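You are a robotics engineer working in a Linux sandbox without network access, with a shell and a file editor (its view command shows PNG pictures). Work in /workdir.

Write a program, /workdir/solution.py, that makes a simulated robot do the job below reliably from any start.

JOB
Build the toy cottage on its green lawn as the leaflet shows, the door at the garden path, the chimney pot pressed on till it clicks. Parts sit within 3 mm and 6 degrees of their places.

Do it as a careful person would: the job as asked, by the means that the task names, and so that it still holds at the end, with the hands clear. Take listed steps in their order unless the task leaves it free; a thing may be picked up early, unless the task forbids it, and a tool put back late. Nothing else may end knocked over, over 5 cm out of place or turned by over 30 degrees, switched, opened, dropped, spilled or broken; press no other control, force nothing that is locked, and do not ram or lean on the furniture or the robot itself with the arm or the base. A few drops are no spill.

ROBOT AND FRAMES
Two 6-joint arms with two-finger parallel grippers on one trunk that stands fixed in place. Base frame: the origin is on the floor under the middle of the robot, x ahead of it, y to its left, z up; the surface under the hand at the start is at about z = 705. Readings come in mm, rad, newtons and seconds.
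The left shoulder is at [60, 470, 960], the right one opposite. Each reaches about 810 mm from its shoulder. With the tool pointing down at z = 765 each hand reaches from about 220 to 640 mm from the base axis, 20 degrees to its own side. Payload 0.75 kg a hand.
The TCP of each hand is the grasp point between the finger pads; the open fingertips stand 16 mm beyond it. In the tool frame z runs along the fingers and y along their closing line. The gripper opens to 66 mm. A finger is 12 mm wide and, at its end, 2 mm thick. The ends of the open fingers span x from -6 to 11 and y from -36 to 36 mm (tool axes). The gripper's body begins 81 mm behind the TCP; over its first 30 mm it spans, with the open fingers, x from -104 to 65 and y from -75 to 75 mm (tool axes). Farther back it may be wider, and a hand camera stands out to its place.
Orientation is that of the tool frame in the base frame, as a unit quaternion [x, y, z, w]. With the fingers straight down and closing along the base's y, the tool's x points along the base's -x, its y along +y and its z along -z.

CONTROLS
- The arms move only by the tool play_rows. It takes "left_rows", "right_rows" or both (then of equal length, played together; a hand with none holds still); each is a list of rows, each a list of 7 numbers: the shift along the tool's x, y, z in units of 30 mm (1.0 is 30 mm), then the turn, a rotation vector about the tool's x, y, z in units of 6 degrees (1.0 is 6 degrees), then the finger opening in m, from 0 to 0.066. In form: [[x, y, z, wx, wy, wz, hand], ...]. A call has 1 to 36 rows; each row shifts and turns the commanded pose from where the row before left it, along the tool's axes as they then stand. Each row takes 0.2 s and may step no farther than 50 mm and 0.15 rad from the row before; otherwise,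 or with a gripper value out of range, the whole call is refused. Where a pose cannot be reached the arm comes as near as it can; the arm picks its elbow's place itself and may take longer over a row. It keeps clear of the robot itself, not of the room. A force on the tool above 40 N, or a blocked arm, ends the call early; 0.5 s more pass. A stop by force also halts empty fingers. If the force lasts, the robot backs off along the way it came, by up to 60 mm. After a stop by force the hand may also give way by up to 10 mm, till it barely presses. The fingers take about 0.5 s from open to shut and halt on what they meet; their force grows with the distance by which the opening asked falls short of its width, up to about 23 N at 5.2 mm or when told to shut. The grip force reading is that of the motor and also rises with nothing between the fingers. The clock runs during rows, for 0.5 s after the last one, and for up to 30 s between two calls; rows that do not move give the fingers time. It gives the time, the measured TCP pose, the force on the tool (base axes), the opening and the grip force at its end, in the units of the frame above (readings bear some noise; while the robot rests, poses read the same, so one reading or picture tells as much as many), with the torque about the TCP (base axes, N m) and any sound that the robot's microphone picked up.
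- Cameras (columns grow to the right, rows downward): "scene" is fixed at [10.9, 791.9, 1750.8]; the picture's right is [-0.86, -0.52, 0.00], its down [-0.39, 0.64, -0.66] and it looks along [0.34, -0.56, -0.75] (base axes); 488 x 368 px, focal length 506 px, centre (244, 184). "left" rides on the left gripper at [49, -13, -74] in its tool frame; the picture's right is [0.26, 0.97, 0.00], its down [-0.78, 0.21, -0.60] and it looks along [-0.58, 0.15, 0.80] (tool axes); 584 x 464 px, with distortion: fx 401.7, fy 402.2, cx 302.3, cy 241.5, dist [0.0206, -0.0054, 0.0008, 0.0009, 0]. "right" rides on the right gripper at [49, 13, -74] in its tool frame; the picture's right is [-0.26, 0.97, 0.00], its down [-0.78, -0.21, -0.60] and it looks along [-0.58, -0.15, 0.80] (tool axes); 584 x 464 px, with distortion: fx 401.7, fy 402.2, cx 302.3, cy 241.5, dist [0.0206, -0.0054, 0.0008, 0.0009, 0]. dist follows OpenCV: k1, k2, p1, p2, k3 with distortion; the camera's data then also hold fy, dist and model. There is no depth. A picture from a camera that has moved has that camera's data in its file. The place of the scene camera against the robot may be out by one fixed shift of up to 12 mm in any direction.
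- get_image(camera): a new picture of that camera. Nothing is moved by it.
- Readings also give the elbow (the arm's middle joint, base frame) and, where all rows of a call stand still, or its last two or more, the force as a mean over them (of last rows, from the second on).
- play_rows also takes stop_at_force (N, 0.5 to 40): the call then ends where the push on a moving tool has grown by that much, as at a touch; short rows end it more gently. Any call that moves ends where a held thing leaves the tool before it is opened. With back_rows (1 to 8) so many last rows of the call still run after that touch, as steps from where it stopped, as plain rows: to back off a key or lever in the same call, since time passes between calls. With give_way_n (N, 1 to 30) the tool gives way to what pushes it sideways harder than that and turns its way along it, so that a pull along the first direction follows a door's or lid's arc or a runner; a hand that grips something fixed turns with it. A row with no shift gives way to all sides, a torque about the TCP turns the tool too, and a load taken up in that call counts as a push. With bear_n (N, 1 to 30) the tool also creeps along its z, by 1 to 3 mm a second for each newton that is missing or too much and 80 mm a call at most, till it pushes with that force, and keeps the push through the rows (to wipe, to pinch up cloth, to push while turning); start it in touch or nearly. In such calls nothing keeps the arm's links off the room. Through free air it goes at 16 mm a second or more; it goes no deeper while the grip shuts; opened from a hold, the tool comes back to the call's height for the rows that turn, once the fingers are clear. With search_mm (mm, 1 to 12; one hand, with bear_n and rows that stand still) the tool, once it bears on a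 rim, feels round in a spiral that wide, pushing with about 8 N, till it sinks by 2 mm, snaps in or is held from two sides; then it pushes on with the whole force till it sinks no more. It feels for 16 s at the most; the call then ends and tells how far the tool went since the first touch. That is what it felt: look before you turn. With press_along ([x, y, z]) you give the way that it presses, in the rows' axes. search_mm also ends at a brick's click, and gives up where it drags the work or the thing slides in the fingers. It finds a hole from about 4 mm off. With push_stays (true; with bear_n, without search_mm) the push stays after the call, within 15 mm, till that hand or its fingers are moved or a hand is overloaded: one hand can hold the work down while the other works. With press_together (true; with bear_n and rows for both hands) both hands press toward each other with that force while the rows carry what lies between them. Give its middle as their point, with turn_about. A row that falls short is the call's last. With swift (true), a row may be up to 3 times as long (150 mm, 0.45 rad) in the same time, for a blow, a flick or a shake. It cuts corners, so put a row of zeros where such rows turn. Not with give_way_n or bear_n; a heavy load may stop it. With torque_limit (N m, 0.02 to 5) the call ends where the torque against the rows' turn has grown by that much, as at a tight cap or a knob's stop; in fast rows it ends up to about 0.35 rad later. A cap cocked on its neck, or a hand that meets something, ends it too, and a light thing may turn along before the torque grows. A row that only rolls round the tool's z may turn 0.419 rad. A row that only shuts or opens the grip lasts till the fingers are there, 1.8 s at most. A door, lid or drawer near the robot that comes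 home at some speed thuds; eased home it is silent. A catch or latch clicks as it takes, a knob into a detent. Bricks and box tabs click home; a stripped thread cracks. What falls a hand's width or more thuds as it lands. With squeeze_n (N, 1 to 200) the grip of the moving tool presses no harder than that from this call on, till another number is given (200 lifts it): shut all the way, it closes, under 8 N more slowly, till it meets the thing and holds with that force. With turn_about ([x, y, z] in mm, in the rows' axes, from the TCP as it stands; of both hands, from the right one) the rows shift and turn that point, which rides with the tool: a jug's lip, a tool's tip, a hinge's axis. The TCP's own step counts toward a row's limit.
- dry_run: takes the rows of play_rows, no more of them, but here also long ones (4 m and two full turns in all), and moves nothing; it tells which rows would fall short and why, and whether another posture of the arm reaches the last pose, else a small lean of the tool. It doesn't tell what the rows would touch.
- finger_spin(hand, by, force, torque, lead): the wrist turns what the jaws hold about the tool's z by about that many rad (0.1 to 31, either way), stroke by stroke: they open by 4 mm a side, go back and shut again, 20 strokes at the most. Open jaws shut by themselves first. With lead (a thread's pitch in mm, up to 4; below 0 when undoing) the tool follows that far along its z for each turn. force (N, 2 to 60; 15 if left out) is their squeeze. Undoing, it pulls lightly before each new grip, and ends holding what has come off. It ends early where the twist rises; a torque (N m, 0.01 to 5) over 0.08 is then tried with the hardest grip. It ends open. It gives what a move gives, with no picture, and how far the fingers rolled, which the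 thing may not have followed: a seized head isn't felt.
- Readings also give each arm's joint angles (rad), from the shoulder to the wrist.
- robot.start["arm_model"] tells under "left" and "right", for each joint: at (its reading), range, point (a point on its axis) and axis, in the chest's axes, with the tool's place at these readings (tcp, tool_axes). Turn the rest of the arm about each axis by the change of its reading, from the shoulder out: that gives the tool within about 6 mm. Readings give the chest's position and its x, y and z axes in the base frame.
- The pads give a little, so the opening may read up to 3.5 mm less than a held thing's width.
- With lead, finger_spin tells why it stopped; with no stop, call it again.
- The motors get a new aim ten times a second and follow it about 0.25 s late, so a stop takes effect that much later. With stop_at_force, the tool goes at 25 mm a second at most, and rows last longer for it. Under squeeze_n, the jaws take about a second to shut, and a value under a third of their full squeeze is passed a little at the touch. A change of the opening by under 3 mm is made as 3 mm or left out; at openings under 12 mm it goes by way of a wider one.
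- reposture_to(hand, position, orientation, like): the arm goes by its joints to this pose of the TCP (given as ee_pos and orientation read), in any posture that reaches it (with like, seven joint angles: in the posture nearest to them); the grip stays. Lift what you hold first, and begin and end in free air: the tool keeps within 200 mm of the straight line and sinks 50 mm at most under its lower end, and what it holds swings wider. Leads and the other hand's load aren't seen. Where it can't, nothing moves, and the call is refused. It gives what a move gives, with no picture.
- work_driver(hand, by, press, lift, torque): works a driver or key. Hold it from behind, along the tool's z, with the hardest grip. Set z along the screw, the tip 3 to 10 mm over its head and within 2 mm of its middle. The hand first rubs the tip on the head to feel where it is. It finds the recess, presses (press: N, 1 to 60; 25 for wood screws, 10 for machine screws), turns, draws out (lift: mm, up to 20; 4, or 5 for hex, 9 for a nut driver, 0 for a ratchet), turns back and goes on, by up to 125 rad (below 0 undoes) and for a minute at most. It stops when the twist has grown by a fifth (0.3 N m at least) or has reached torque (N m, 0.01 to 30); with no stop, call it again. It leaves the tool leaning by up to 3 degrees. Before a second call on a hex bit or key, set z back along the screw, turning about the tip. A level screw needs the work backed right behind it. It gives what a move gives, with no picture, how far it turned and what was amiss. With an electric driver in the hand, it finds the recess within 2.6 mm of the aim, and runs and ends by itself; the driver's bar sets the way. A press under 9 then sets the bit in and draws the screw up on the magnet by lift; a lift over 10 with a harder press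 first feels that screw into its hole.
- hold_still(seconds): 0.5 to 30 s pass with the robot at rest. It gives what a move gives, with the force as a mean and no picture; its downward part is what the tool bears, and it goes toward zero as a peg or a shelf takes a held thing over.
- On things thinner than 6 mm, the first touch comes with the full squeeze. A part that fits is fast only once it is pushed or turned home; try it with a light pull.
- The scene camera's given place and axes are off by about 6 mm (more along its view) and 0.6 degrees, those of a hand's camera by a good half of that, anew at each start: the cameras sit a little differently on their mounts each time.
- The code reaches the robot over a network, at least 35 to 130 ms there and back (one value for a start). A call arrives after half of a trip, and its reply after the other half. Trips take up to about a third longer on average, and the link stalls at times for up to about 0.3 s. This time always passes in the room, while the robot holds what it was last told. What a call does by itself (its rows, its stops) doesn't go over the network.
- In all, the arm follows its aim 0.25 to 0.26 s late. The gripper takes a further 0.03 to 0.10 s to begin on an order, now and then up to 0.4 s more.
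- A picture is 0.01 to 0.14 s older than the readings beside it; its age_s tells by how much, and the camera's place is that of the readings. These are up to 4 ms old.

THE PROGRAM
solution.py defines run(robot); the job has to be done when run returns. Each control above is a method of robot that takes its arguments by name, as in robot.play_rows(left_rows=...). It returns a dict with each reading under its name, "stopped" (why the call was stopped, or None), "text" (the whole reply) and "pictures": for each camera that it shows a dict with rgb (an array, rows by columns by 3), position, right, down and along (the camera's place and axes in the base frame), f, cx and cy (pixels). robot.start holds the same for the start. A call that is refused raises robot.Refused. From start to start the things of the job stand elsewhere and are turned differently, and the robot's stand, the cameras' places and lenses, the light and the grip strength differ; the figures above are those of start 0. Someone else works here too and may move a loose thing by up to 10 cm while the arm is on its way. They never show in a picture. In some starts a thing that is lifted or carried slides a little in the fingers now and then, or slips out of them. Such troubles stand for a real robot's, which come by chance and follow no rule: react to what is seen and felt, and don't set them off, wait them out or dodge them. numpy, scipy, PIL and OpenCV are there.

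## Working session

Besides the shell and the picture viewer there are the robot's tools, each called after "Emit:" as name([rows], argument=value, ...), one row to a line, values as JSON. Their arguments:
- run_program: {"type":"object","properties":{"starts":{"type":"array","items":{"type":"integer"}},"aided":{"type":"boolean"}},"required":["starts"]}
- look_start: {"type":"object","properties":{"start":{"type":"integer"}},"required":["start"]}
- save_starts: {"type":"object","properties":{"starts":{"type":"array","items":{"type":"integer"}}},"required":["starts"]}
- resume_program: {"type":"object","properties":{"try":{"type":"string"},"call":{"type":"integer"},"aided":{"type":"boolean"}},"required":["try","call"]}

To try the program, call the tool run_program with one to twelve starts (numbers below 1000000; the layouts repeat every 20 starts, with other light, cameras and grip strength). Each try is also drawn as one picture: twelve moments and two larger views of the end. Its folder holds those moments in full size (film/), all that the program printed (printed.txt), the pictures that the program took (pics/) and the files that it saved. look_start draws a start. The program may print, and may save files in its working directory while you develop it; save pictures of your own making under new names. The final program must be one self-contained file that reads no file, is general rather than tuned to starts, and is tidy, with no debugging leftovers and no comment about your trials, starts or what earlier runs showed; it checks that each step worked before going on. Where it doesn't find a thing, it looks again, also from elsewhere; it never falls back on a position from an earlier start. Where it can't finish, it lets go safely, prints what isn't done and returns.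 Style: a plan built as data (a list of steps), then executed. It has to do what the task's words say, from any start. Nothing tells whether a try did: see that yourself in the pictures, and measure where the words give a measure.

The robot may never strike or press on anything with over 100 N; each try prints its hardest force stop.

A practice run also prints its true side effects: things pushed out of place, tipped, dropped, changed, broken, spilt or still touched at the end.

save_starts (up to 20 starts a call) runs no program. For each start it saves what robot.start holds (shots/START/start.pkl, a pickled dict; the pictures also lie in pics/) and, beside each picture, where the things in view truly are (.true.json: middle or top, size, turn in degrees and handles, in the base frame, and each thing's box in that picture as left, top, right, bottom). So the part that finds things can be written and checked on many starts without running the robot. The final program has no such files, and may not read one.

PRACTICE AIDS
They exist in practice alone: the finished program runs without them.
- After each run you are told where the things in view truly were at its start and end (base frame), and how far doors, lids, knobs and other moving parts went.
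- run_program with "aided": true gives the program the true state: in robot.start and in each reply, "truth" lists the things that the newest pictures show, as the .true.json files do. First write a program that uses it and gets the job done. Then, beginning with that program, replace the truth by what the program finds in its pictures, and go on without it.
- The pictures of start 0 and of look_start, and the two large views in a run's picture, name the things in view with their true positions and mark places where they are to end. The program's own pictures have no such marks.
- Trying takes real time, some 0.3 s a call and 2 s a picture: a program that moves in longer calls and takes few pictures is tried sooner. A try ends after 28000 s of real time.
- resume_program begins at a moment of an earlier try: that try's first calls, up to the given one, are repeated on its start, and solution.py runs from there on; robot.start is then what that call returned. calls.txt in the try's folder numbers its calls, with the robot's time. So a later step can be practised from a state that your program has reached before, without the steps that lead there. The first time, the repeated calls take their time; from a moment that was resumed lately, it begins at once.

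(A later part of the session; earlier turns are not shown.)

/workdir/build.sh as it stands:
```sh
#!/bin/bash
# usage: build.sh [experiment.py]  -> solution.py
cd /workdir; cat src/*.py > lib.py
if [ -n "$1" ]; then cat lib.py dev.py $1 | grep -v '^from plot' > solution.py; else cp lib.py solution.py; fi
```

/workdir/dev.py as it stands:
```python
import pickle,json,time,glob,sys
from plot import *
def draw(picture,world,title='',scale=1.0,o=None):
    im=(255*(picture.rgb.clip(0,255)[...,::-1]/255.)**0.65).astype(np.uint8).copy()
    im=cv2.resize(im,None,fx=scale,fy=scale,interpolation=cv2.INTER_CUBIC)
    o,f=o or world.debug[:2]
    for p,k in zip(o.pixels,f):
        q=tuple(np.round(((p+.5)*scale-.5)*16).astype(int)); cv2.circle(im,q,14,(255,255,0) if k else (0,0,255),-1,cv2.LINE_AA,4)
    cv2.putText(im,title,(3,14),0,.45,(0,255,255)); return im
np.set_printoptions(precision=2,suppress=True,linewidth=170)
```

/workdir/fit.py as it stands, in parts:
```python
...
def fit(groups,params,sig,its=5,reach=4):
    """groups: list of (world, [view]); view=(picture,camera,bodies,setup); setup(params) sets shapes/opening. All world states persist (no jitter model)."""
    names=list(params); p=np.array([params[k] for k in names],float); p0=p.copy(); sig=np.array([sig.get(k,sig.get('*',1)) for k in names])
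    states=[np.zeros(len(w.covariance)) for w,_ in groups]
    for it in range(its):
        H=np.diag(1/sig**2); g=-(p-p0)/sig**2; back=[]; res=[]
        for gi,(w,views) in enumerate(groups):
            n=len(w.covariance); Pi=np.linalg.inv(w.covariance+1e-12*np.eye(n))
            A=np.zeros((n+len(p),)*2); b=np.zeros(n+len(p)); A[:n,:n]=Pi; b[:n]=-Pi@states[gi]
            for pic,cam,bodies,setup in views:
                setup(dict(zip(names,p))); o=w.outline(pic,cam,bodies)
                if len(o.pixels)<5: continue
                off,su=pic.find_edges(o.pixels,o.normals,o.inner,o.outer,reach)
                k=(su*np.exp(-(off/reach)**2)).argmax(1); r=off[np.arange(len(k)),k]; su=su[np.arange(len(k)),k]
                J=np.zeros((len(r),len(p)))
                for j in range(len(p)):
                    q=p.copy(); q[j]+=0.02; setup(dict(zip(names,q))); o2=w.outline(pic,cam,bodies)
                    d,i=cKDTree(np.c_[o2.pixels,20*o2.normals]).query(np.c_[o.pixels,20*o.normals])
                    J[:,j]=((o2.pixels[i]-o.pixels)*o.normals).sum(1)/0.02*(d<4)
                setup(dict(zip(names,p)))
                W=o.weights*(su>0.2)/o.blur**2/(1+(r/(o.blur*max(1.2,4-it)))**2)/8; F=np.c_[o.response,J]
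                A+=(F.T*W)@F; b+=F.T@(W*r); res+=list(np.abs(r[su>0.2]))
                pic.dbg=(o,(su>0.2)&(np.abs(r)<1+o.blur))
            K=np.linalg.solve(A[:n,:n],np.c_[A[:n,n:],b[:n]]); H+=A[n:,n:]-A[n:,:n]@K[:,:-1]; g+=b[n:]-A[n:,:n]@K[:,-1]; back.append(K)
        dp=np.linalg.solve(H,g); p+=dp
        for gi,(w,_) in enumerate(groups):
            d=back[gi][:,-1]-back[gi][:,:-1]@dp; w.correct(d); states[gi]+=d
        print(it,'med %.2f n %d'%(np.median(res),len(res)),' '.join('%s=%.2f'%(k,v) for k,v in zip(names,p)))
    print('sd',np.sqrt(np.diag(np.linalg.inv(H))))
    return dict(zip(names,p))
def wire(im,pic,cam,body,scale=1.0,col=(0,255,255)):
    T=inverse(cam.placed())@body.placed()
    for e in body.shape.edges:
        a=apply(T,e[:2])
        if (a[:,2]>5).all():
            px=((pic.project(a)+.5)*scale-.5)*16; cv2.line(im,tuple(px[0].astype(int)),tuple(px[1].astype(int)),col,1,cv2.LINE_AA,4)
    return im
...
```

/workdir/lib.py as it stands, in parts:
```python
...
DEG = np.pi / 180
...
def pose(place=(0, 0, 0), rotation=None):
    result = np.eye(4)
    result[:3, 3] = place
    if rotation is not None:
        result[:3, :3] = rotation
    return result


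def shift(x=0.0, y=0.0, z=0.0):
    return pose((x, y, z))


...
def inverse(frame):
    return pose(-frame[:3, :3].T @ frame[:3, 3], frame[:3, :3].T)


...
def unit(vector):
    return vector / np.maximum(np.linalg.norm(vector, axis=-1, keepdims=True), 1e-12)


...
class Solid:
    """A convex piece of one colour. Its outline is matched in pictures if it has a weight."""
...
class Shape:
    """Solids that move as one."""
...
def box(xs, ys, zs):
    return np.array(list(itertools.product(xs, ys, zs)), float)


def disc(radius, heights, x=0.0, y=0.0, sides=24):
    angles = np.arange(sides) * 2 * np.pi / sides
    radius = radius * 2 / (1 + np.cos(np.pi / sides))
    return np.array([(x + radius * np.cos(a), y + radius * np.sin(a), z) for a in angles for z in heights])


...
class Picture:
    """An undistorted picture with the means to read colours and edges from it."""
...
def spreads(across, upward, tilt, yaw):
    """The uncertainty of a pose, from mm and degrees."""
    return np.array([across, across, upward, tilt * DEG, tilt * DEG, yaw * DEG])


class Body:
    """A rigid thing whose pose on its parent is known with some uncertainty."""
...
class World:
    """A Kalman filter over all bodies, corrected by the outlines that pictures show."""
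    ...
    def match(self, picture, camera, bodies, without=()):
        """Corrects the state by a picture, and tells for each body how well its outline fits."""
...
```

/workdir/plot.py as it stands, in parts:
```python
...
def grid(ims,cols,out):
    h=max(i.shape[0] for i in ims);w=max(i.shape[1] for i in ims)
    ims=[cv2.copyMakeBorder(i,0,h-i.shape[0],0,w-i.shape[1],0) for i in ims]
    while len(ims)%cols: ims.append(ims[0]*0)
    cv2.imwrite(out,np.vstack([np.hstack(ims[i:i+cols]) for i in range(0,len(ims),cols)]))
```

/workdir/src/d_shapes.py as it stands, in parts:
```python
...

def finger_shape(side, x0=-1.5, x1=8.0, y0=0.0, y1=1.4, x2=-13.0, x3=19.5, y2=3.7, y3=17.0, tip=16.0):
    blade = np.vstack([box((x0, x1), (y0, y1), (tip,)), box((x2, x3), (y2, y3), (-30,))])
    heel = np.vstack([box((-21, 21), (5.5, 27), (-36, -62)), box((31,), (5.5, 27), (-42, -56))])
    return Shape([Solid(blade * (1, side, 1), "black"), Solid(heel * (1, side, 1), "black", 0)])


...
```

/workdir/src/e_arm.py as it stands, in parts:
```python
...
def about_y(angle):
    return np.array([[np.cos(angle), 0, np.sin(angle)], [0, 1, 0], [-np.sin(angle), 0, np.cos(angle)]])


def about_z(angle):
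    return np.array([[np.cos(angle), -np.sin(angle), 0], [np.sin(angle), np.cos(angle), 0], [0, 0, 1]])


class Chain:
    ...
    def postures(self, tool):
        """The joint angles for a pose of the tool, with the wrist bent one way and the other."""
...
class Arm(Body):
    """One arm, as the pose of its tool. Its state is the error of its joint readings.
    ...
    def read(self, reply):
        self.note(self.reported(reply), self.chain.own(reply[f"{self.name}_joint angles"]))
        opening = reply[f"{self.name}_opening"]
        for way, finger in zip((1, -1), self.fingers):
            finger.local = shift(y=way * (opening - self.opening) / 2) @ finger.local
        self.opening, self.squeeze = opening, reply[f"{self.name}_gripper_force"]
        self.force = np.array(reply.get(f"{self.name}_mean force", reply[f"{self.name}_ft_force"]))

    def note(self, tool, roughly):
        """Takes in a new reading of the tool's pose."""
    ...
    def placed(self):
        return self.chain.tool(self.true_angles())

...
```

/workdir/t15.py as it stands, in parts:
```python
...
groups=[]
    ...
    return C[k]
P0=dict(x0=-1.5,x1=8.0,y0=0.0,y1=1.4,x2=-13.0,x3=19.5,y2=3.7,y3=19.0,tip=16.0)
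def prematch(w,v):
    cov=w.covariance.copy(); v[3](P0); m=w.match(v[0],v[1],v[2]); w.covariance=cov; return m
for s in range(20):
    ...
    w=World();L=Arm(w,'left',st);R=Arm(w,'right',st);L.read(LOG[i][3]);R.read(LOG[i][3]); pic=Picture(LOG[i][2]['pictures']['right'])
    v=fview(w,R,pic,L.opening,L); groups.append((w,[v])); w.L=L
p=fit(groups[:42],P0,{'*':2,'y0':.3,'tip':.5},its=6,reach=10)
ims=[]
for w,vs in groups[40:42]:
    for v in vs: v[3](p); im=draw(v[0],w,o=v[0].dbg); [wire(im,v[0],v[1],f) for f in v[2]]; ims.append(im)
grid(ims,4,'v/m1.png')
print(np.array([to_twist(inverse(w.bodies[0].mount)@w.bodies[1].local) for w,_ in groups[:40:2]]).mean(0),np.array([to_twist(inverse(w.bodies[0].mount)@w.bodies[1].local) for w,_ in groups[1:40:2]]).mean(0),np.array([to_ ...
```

View /workdir/v/m1.png

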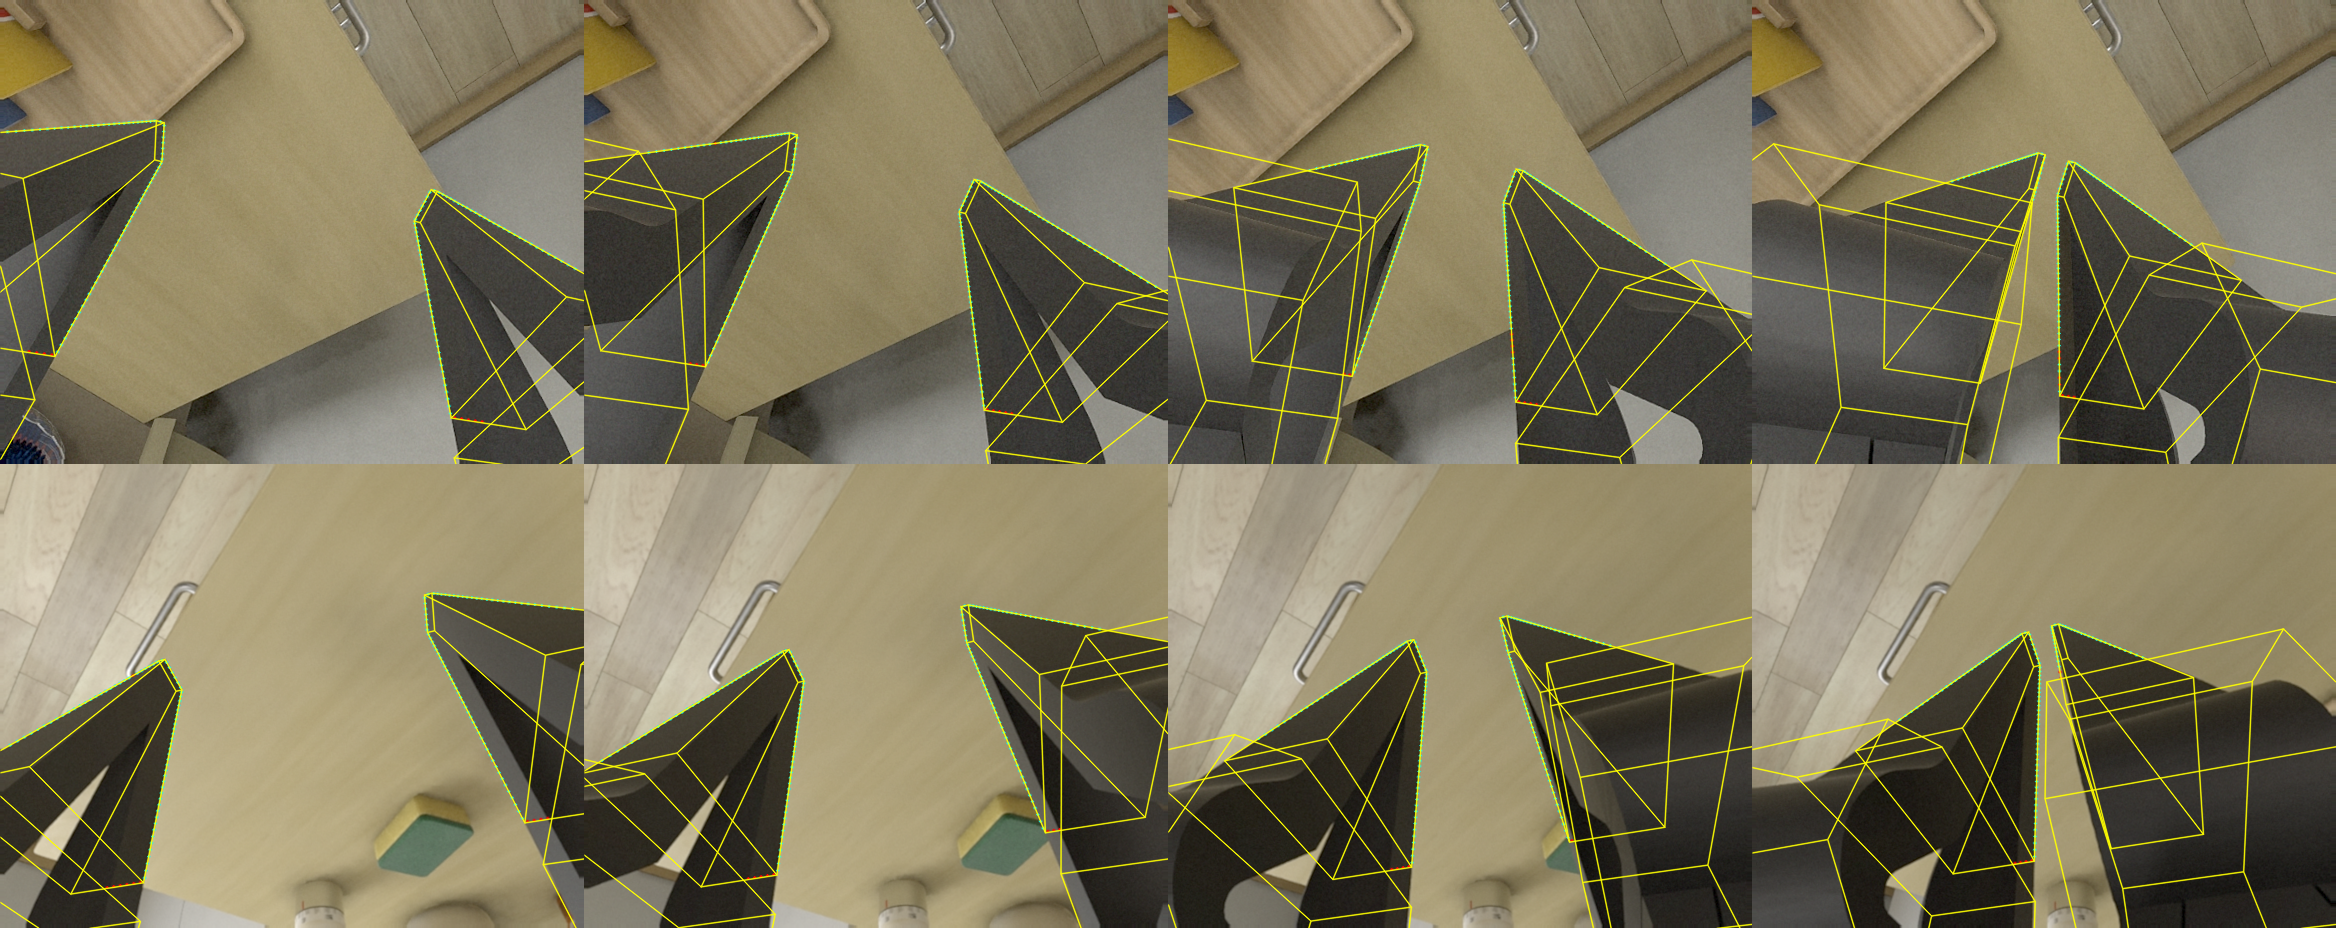

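```bash
cd /workdir; python3 - <<'E'
s=open('src/d_shapes.py').read()
s=s.replace("y3=17.0, tip=16.0):\n    blade = np.vstack([box((x0, x1), (y0, y1), (tip,)),","y3=17.0, tip=16.0, slant=0.0):\n    blade = np.vstack([box((x0,), (y0, y1), (tip - slant,)), box((x1,), (y0, y1), (tip + slant,)),")
s=s.replace("box((-21, 21), (5.5, 27), (-36, -62)), box((31,), (5.5, 27), (-42, -56))","box((-18, 19), (4.8, 22), (-29,)), box((-25, 28), (7.0, 28), (-48, -56)), box((-20, 20), (7.5, 28), (-66,))")
open('src/d_shapes.py','w').write(s)
s=open('t15.py').read()
s=s.replace("P0=dict(x0=-1.5,x1=8.0,y0=0.0,y1=1.4,x2=-13.0,x3=19.5,y2=3.7,y3=19.0,tip=16.0)","P0=dict(x0=-1.3,x1=8.7,y0=0.0,y1=1.74,x2=-17.1,x3=18.75,y2=4.74,y3=21.95,tip=15.8,slant=0.0)")
s=s.replace("groups.append((w,[v])); w.L=L","w.L=L; w.match(pic,R.camera,R.fingers) if 0 else 0; print(prematch(w,v).values()); groups.append((w,[v]))")
s=s.replace("p=fit(groups[:42],P0,{'*':2,'y0':.3,'tip':.5},its=6,reach=10)","p=fit(groups,P0,{'*':2,'y0':.3,'tip':.5},its=6,reach=5)")
s=s.replace("for w,vs in groups[40:42]:\n    for v in vs: v[3](p); im=draw(v[0],w,o=v[0].dbg); [wire(im,v[0],v[1],f) for f in v[2]]; ims.append(im)\ngrid(ims,4,'v/m1.png')",
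"for w,vs in groups[42:]:\n    for v in vs: v[3](p); im=draw(v[0],w,scale=2,o=v[0].dbg); [wire(im,v[0],v[1],f,2) for f in v[2]+[w.L]]; ims.append(im[220:860,380:980])\ngrid(ims,3,'v/m1.png')")
s=s.replace(".mean(0)",".mean(0)*[1,1,1,57,57,57]")
open('t15.py','w').write(s)
E
./build.sh; python3 t15.py
```

```text
dict_values([Match(share=np.float64(0.0), count=np.float64(0.0)), Match(share=np.float64(1.0), count=np.float64(22.736866197409054))])
dict_values([Match(share=np.float64(1.0), count=np.float64(20.751433712352704)), Match(share=np.float64(1.0), count=np.float64(22.836980594551925))])
dict_values([Match(share=np.float64(1.0), count=np.float64(21.136605692143537)), Match(share=np.float64(1.0), count=np.float64(21.10833780656639))])
dict_values([Match(share=np.float64(1.0), count=np.float64(21.682951964836942)), Match(share=np.float64(1.0), count=np.float64(20.236988238201747))])
dict_values([Match(share=np.float64(1.0), count=np.float64(22.6515949610529)), Match(share=np.float64(0.0), count=np.float64(0.0))])
dict_values([Match(share=np.float64(0.9621458645740117), count=np.float64(21.12467884450822)), Match(share=np.float64(0.878026844481155), count=np.float64(10.89381326864921))])
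0 med 0.23 n 7026 x0=-1.16 x1=8.84 y0=0.02 y1=1.72 x2=-17.14 x3=18.58 y2=4.63 y3=21.83 tip=15.76 slant=0.05
1 med 0.07 n 7050 x0=-1.15 x1=8.85 y0=0.02 y1=1.70 x2=-17.16 x3=18.59 y2=4.63 y3=21.81 tip=15.74 slant=0.06
2 med 0.07 n 7051 x0=-1.14 x1=8.85 y0=0.02 y1=1.70 x2=-17.14 x3=18.59 y2=4.63 y3=21.82 tip=15.74 slant=0.06
3 med 0.07 n 7054 x0=-1.14 x1=8.85 y0=0.01 y1=1.70 x2=-17.12 x3=18.58 y2=4.62 y3=21.84 tip=15.74 slant=0.07
4 med 0.07 n 7051 x0=-1.15 x1=8.84 y0=0.01 y1=1.70 x2=-17.12 x3=18.57 y2=4.61 y3=21.85 tip=15.73 slant=0.07
5 med 0.07 n 7051 x0=-1.16 x1=8.84 y0=0.01 y1=1.70 x2=-17.13 x3=18.56 y2=4.62 y3=21.85 tip=15.74 slant=0.07
sd [0.38 0.37 0.07 0.17 0.43 0.36 0.1  0.37 0.36 0.1 ]
[ 0.11  0.27 -1.54 -0.65  0.02 -0.11] [ 0.76 -0.61  0.79 -0.64  0.04  0.13] [2.36 2.46 3.96 0.2  0.16 0.23]
```

View /workdir/v/m1.png

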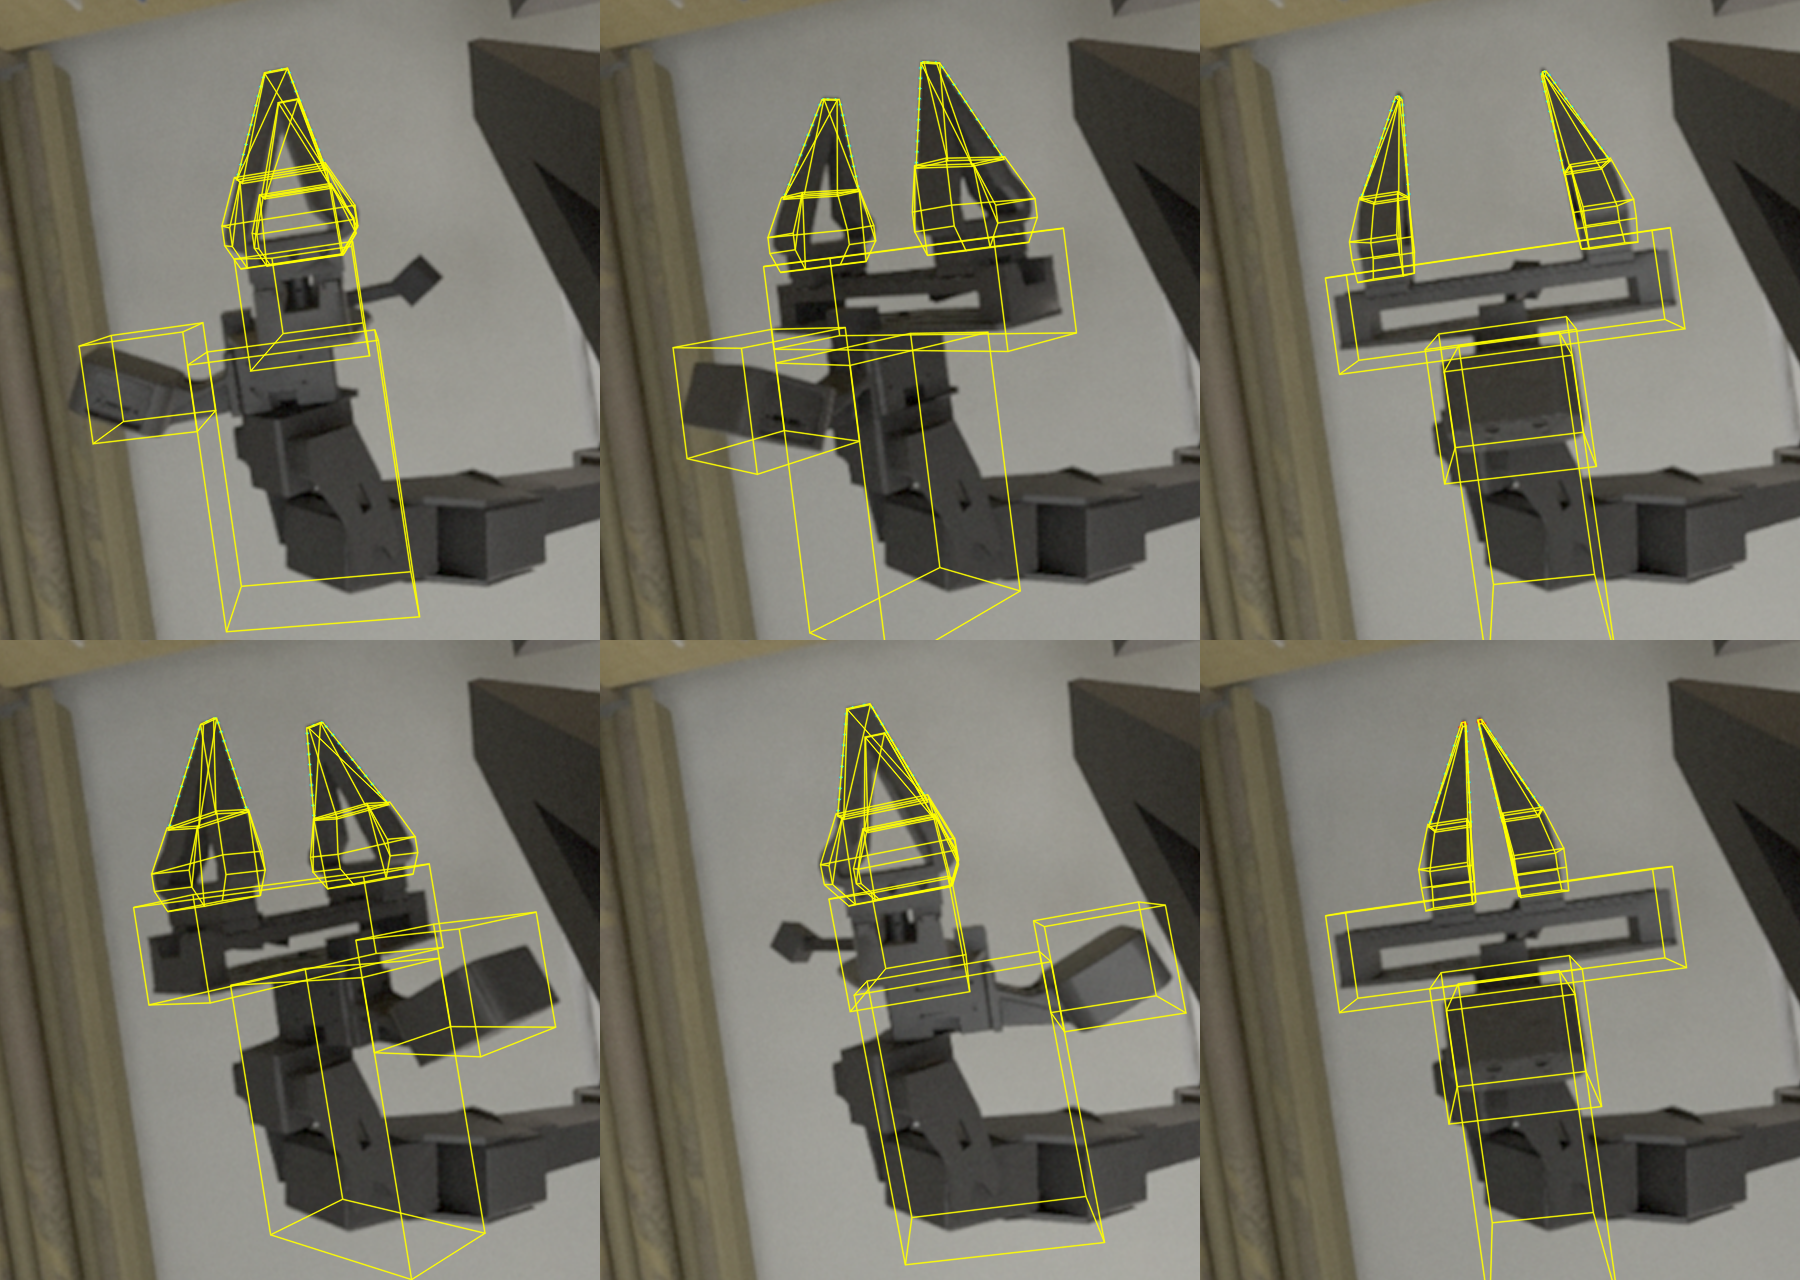

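```bash
cd /workdir; python3 - <<'E'
s=open('fit.py').read()
s=s.replace("states=[np.zeros(len(w.covariance)) for w,_ in groups]","states=[getattr(w,'state0',np.zeros(len(w.covariance))).copy() for w,_ in groups]")
open('fit.py','w').write(s)
s=open('t15.py').read()
s=s.replace("w.covariance=cov; return m","w.covariance=cov; va,ve=np.linalg.eigh(cov); w.state0=ve*np.sqrt(np.maximum(va,0))@w.debug[2]; return m").replace("its=6","its=8")
open('t15.py','w').write(s)
E
python3 t15.py | tail -4
```

```text
6 med 0.09 n 7101 x0=-0.46 x1=9.54 y0=-0.00 y1=1.72 x2=-16.99 x3=18.79 y2=4.56 y3=21.89 tip=16.12 slant=0.01
7 med 0.09 n 7114 x0=-0.48 x1=9.51 y0=0.00 y1=1.72 x2=-17.02 x3=18.77 y2=4.57 y3=21.88 tip=16.12 slant=0.01
sd [0.41 0.41 0.07 0.17 0.46 0.4  0.1  0.38 0.36 0.1 ]
[ 0.18  0.63 -1.41 -0.02  0.07 -0.02] [ 0.69 -0.25  0.9   0.01 -0.02  0.03] [2.3  2.45 3.92 0.15 0.13 0.18]
```

```bash
cd /workdir; python3 - <<'E'
import cv2,numpy as np
from plot import grid
P='runs/002_start1/pics/'
def crop(f,x,y,w,h,s,g=0.6):
    i=cv2.imread(P+f+'.png')[y:y+h,x:x+w]; i=(255*(i/255.)**g).astype(np.uint8); return cv2.resize(i,None,fx=s,fy=s,interpolation=cv2.INTER_CUBIC)
grid([crop('050_right',100,0,320,280,2.5),crop('047_right',220,130,160,140,5),crop('025_left',200,0,200,175,4),crop('027_left',240,90,200,175,4),crop('056_right',280,210,133,116,6),crop('016_left',190,10,160,140,5)],3,'v/m1.png')
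E
```

```text
(no output)
```

View /workdir/v/m1.png

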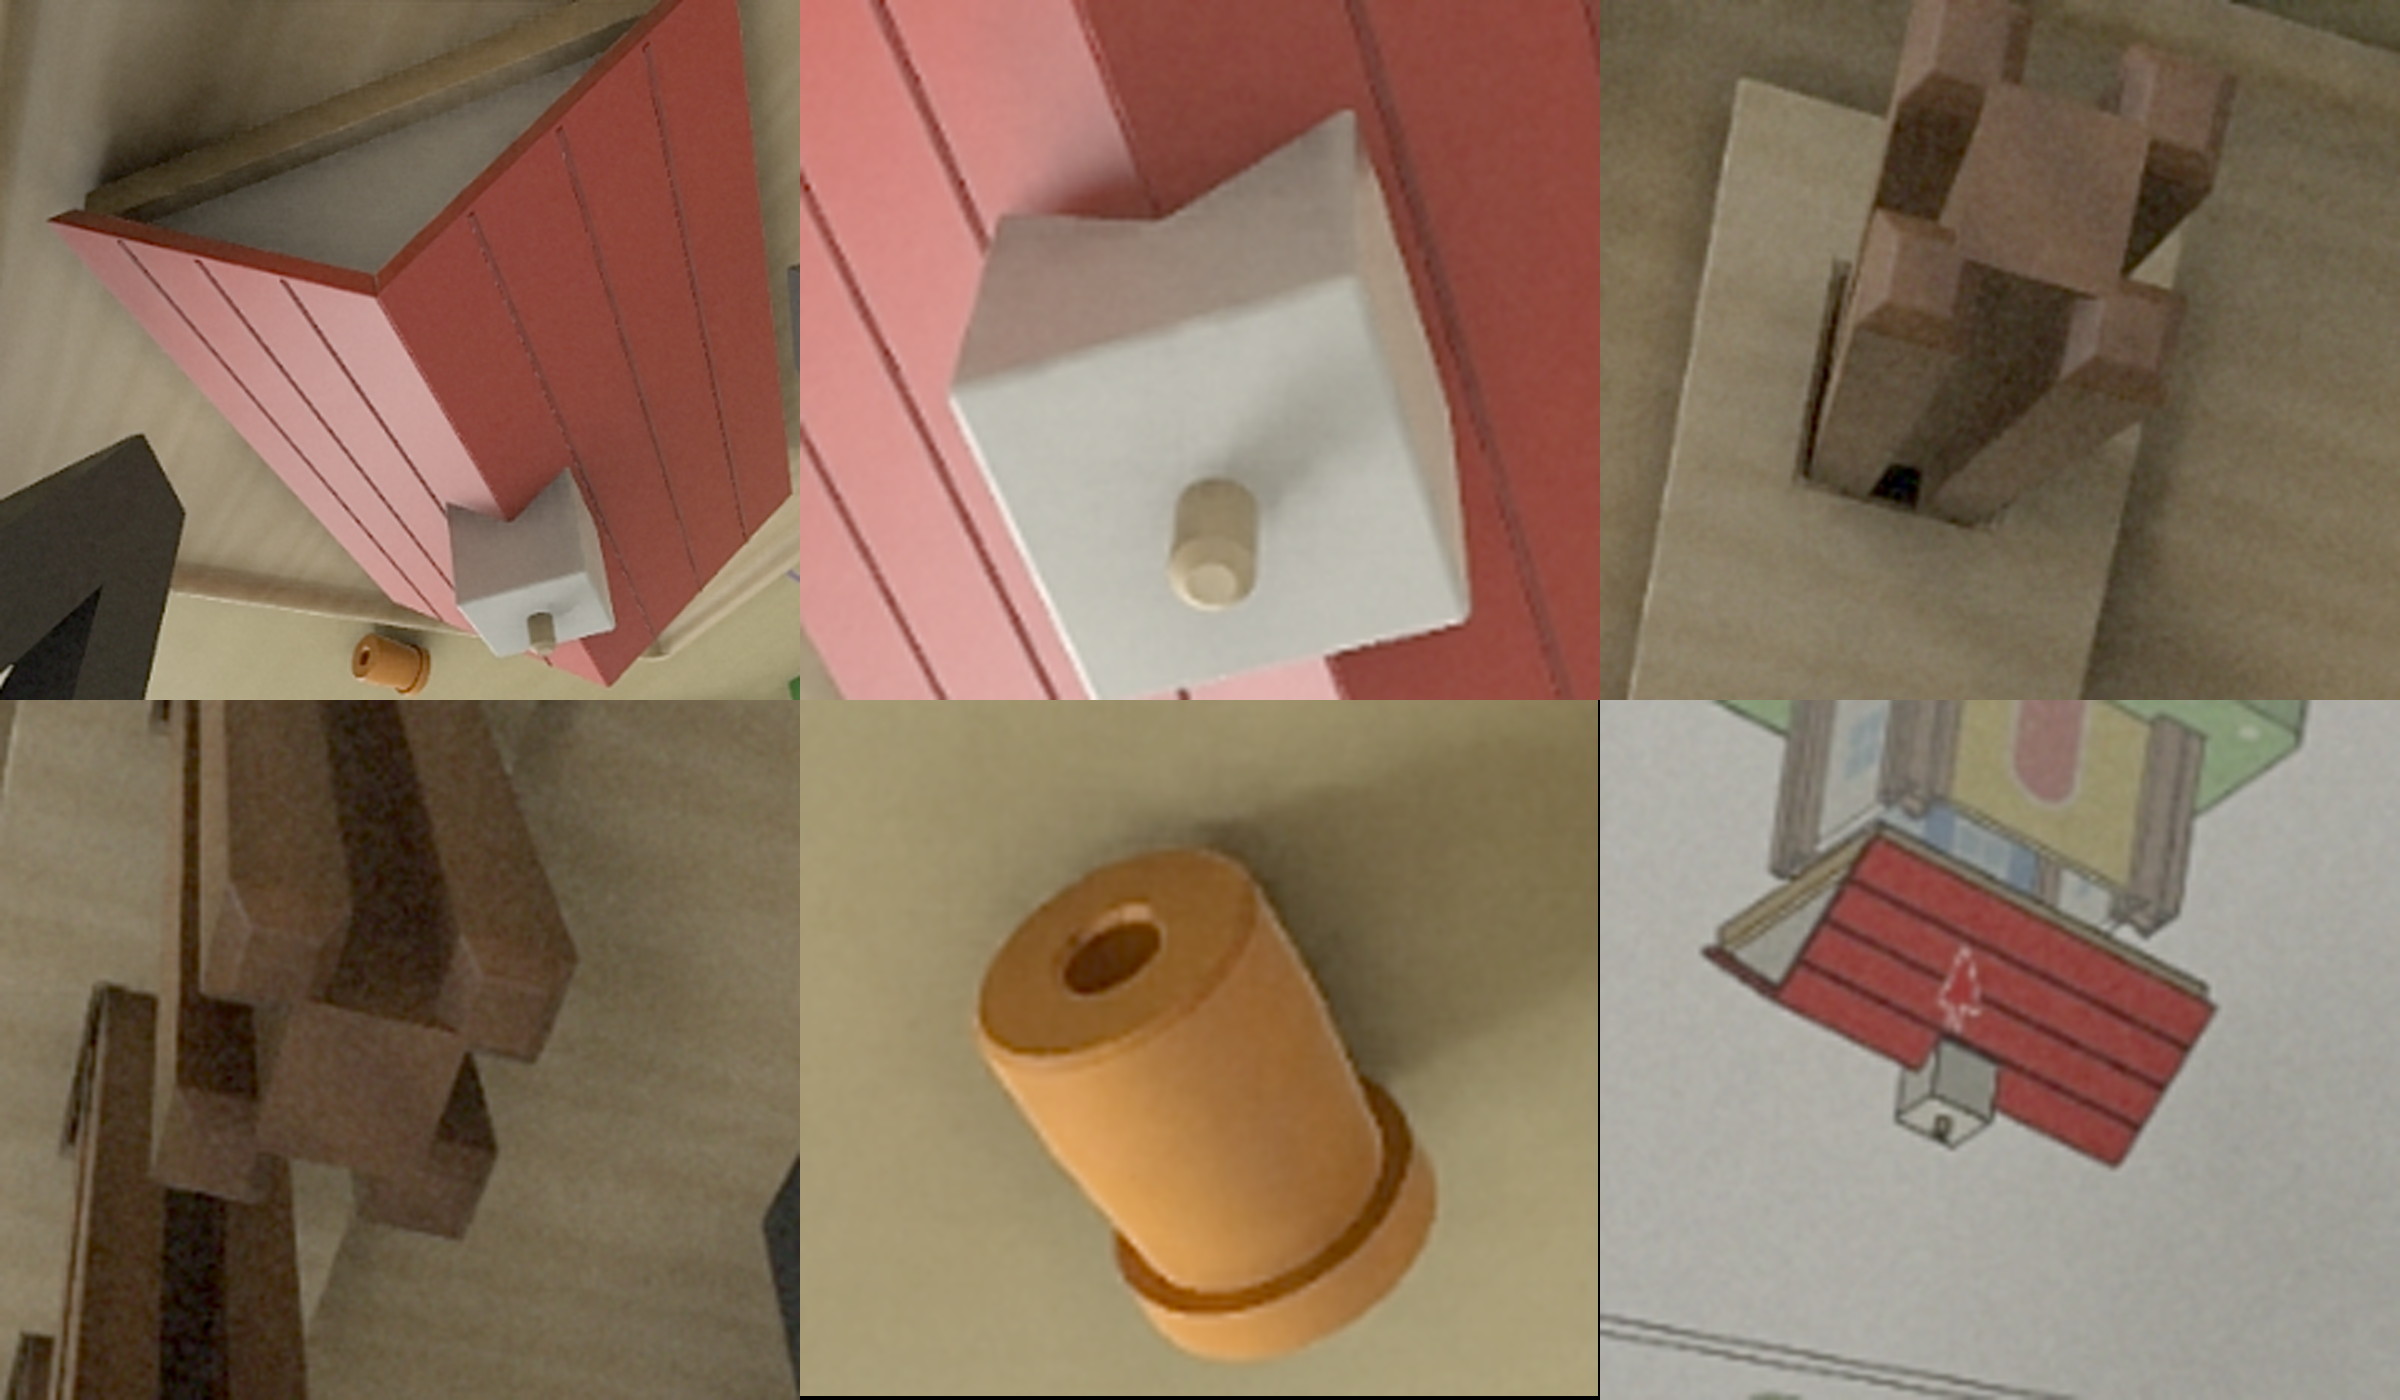

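```bash
cd /workdir; python3 - <<'E'
s=open('src/d_shapes.py').read()
i=s.index('def finger_shape')
s=s[:i]+'''def roof_shape(half=82.0, wide=65.0, ridge=52.0, eave=12.0, thick=3.0, stack=14.0, top=73.0, peg=2.8, tip=82.0, bx=73.0, by=58.0, bz=12.0, gx=70.0):
    inward = thick * unit(np.array([0, eave - ridge, -wide]))
    slope = np.vstack([box((-half, half), (0,), (ridge, ridge - thick)), box((-half, half), (wide,), (eave,)),
                       box((-half, half), (wide,), (eave,)) + inward])
    gable = np.vstack([box((-gx, gx), (0,), (ridge - thick,)), box((-gx, gx), (-by + 2, by - 2), (bz,))])
    return Shape([Solid(slope, "red"), Solid(slope * (1, -1, 1), "red"), Solid(gable, "white", 0),
                  Solid(box((-bx, bx), (-by, by), (0, bz)), "wood", 0),
                  Solid(box((-stack, stack), (-stack, stack), (30, top)), "white"),
                  Solid(np.vstack([disc(peg, (top, tip - 1.5), sides=12), disc(peg - 1.4, (tip,), sides=12)]), "wood", 0.5)])


def pot_shape(body=8.5, rim=10.0, neck=20.0, top=24.0, bevel=0.5):
    return Shape([Solid(np.vstack([disc(body - bevel, (0,)), disc(body, (bevel, neck))]), "orange"),
                  Solid(np.vstack([disc(rim - bevel, (neck, top)), disc(rim, (neck + bevel, top - bevel))]), "orange")])


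def finger_shape(side):
    root = box((-17.0, 18.8), (4.6, 21.9), (-30,))
    blade = np.vstack([box((-0.5, 9.5), (0, 1.7), (16.1,)), root])
    heel = np.vstack([root + (0, 0, 0.5), box((-24, 28), (7, 28), (-48, -56)), box((-18, 20), (8, 28), (-80,))])
    return Shape([Solid(blade * (1, side, 1), "black"), Solid(heel * (1, side, 1), "black", 0)])


def palm_shape():
    block = [(x, y, z) for x, z in ((-90, -92), (-106, -112), (-66, -137), (-50, -112)) for y in (-23, 23)]
    return Shape([Solid(points, "black", 0) for points in (
        box((-16, 24), (-73, 73), (-78, -105)), block, box((-55, 24), (-22, 22), (-105, -140)),
        box((-28, 28), (-28, 28), (-140, -200)))])
'''
open('src/d_shapes.py','w').write(s)
E
./build.sh; cat > t16.py <<'E'
from fit import *
import os
LOG=pickle.load(open('runs/002_start1/log.pkl','rb')); st=pickle.load(open('shots/1/start.pkl','rb'))
print([ (i,t) for i,(t,h,r) in enumerate(LOG)])
def world_for(i):
    tag,h,r=LOG[i]; w=World(); a=Arm(w,h,st); pic=Picture(r['pictures'][h]); tool=pic.given@inverse(a.mount)
    a.note(tool,a.chain.postures(tool)[0]); return w,a,pic
def cached(fn):
    C={}
    def f(p):
        k=tuple(p.values())
        if k not in C: C[k]=fn(**p)
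        return C[k]
    return f
def defaults(fn,names):
    import inspect; d=inspect.signature(fn).parameters; return {k:d[k].default for k in names.split()}
def run(idx,fn,P0,sig,poses,spread,crop=None,its=8,scale=1):
    S=cached(fn); groups=[]
    for i in idx:
        w,a,pic=world_for(i); w.match(pic,a.camera,a.fingers)
        bs=[Body(w,'b',None,T,spread,S(P0)) for T in poses]
        def setup(p,bs=bs):
            for b in bs: b.shape=S(p)
        cov=w.covariance.copy(); print(i,[np.round(m,2) for m in w.match(pic,a.camera,bs).values()]); w.covariance=cov
        groups.append((w,[(pic,a.camera,bs,setup)]))
    p=fit(groups,P0,sig,its=its,reach=8); ims=[]
    for w,(v,) in groups:
        v[3](p); im=draw(v[0],w,scale=scale,o=v[0].dbg); [wire(im,v[0],v[1],b,scale) for b in v[2]]; ims.append(im)
    return ims
if __name__=='__main__':
    ims=run([i for i,l in enumerate(LOG) if l[0]=='roof'],roof_shape,defaults(roof_shape,'half wide ridge eave stack top peg tip thick'),{'*':5,'half':.1,'tip':.3},[pose((305,-269,711),about_z(138*DEG))],spreads(1,1,.5,1))
    grid(ims,3,'v/m1.png')
E
python3 t16.py
```

```text
[(0, 'leaflet'), (1, 'leaflet'), (2, 'leaflet'), (3, 'leaflet'), (4, 'leaflet'), (5, 'leaflet'), (6, 'x'), (7, 'posts'), (8, 'posts'), (9, 'posts'), (10, 'panels'), (11, 'panels'), (12, 'lawn'), (13, 'lawn'), (14, 'roof'), (15, 'roof'), (16, 'roof'), (17, 'roof'), (18, 'roof'), (19, 'pot'), (20, 'pot'), (21, 'pot')]
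14 [array([  0.88, 158.13])]
15 [array([  0.68, 202.21])]
16 [array([  0.76, 177.33])]
17 [array([  0.74, 181.57])]
18 [array([  0.72, 148.69])]
0 med 0.53 n 894 half=82.00 wide=64.52 ridge=54.72 eave=10.32 stack=13.76 top=73.52 peg=2.59 tip=81.98 thick=0.64
1 med 0.18 n 914 half=82.00 wide=64.69 ridge=56.03 eave=9.58 stack=13.75 top=73.49 peg=2.60 tip=81.97 thick=0.87
2 med 0.13 n 914 half=82.00 wide=64.80 ridge=56.99 eave=9.61 stack=13.79 top=73.54 peg=2.64 tip=81.97 thick=2.72
3 med 0.09 n 920 half=82.00 wide=64.84 ridge=57.19 eave=9.62 stack=13.81 top=73.46 peg=2.69 tip=81.97 thick=4.00
4 med 0.08 n 920 half=82.00 wide=64.86 ridge=57.29 eave=9.62 stack=13.82 top=73.40 peg=2.70 tip=81.97 thick=4.39
5 med 0.08 n 925 half=82.00 wide=64.86 ridge=57.31 eave=9.59 stack=13.82 top=73.34 peg=2.71 tip=81.97 thick=4.48
6 med 0.08 n 919 half=82.00 wide=64.86 ridge=57.30 eave=9.57 stack=13.82 top=73.32 peg=2.71 tip=81.97 thick=4.49
7 med 0.08 n 916 half=82.00 wide=64.86 ridge=57.29 eave=9.55 stack=13.82 top=73.31 peg=2.71 tip=81.97 thick=4.47
sd [0.1  0.12 0.05 0.26 0.02 0.28 0.18 0.29 0.64]
```

View /workdir/v/m1.png

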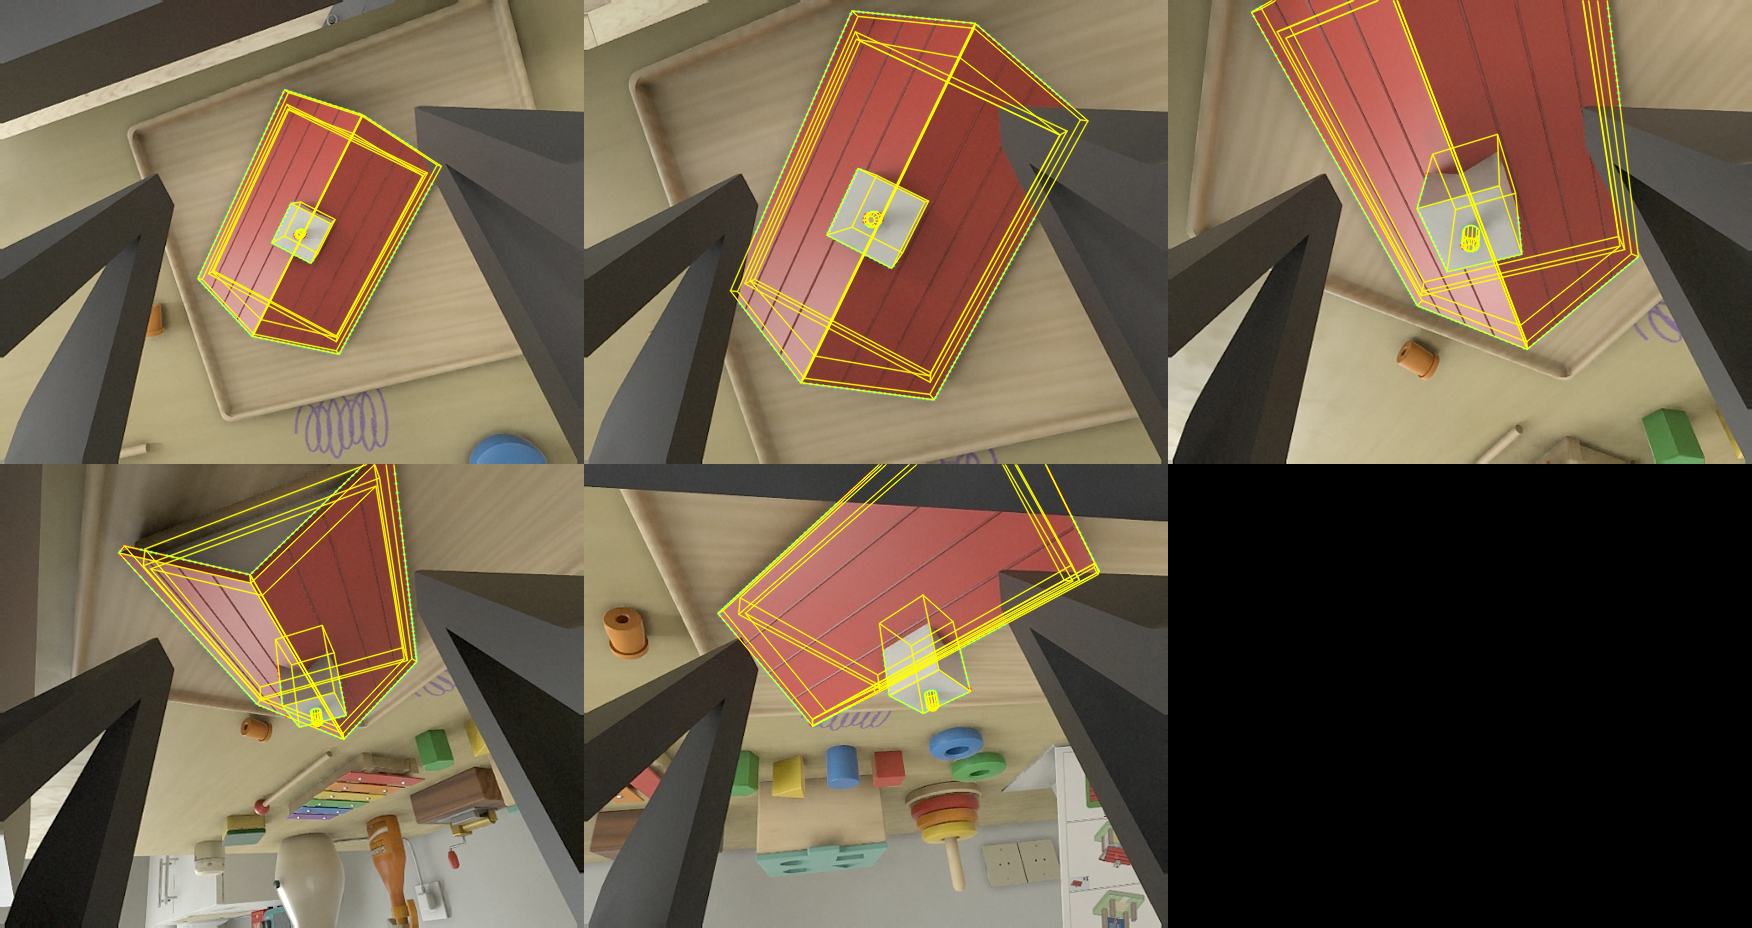

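```bash
cd /workdir; sed -i 's/ridge=52.0, eave=12.0, thick=3.0, stack=14.0, top=73.0, peg=2.8, tip=82.0, bx=73.0, by=58.0, bz=12.0, gx=70.0/ridge=57.3, eave=9.6, thick=4.5, stack=13.85, top=73.3, peg=2.75, tip=82.0, bx=76.0, by=60.0, bz=8.0, gx=70.0/; s/wide=65.0/wide=64.9/' src/d_shapes.py; ./build.sh; cat > t17.py <<'E'
from t16 import *
best=None
for yaw in (89,-91):
    T=pose((347,-426,714.3),about_z(yaw*DEG)@about_y(88*DEG))@shift(z=-12)
    w,a,pic=world_for(19); w.match(pic,a.camera,a.fingers); b=Body(w,'b',None,T,spreads(1,1,30,1),pot_shape()); print(yaw,w.match(pic,a.camera,[b]).values(),b.placed()[:3,2],b.placed()[:3,3])
T=pose((347,-426,714.3),about_z(0*DEG)@about_y(88*DEG))@shift(z=-12)
ims=run([19,20,21],pot_shape,defaults(pot_shape,'body rim neck top bevel'),{'*':2,'rim':.05,'top':.2},[T],spreads(1,1,10,1),scale=3,its=5)
grid([i[400:1100,600:1300] for i in ims],3,'v/m1.png')
ims=run([7,8,9],post_shape,defaults(post_shape,'half groove core bevel'),{'*':1},[pose((x,y,711),about_z(-93*DEG)) for x,y in ((253,271),(305,268),(357,266),(409,263))],spreads(.5,.3,1,1),scale=2,its=5)
grid([i[:,300:850] for i in ims],3,'v/m2.png')
E
python3 t17.py
```

```text
[(0, 'leaflet'), (1, 'leaflet'), (2, 'leaflet'), (3, 'leaflet'), (4, 'leaflet'), (5, 'leaflet'), (6, 'x'), (7, 'posts'), (8, 'posts'), (9, 'posts'), (10, 'panels'), (11, 'panels'), (12, 'lawn'), (13, 'lawn'), (14, 'roof'), (15, 'roof'), (16, 'roof'), (17, 'roof'), (18, 'roof'), (19, 'pot'), (20, 'pot'), (21, 'pot')]
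89 dict_values([Match(share=np.float64(0.12126857626488888), count=np.float64(44.86396583792011))]) [0.05 1.   0.03] [ 346.79 -438.13  713.96]
-91 dict_values([Match(share=np.float64(0.3034045714806281), count=np.float64(46.919356942010005))]) [-0.33 -0.92  0.2 ] [ 347.23 -414.01  713.89]
19 [array([ 0.91, 45.23])]
20 [array([ 0.96, 45.76])]
21 [array([ 0.79, 36.81])]
0 med 0.64 n 142 body=8.68 rim=9.99 neck=20.64 top=24.01 bevel=0.10
1 med 0.50 n 141 body=8.73 rim=9.99 neck=20.88 top=24.01 bevel=0.12
2 med 0.48 n 138 body=8.68 rim=9.99 neck=21.11 top=24.01 bevel=0.24
3 med 0.43 n 137 body=8.70 rim=9.99 neck=20.80 top=24.00 bevel=0.30
4 med 0.39 n 138 body=8.71 rim=9.99 neck=20.61 top=24.00 bevel=0.31
sd [0.17 0.05 0.99 0.2  0.4 ]
7 [array([ 0.77, 50.75]), array([ 0.86, 42.66]), array([ 0.79, 47.67]), array([ 0.84, 61.81])]
8 [array([ 0.7 , 77.38]), array([ 0.8 , 77.23]), array([ 0.68, 40.49]), array([0., 0.])]
9 [array([ 0.86, 84.34]), array([ 0.91, 55.69]), array([ 0.9 , 40.77]), array([ 0.83, 56.44])]
0 med 0.51 n 627 half=9.97 groove=3.03 core=5.06 bevel=2.24
1 med 0.50 n 636 half=9.96 groove=3.07 core=4.97 bevel=2.40
2 med 0.51 n 644 half=9.95 groove=3.07 core=5.01 bevel=2.22
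3 med 0.49 n 675 half=9.95 groove=3.07 core=5.07 bevel=2.01
4 med 0.44 n 670 half=9.95 groove=3.09 core=5.08 bevel=1.97
sd [0.08 0.11 0.23 0.5 ]
```

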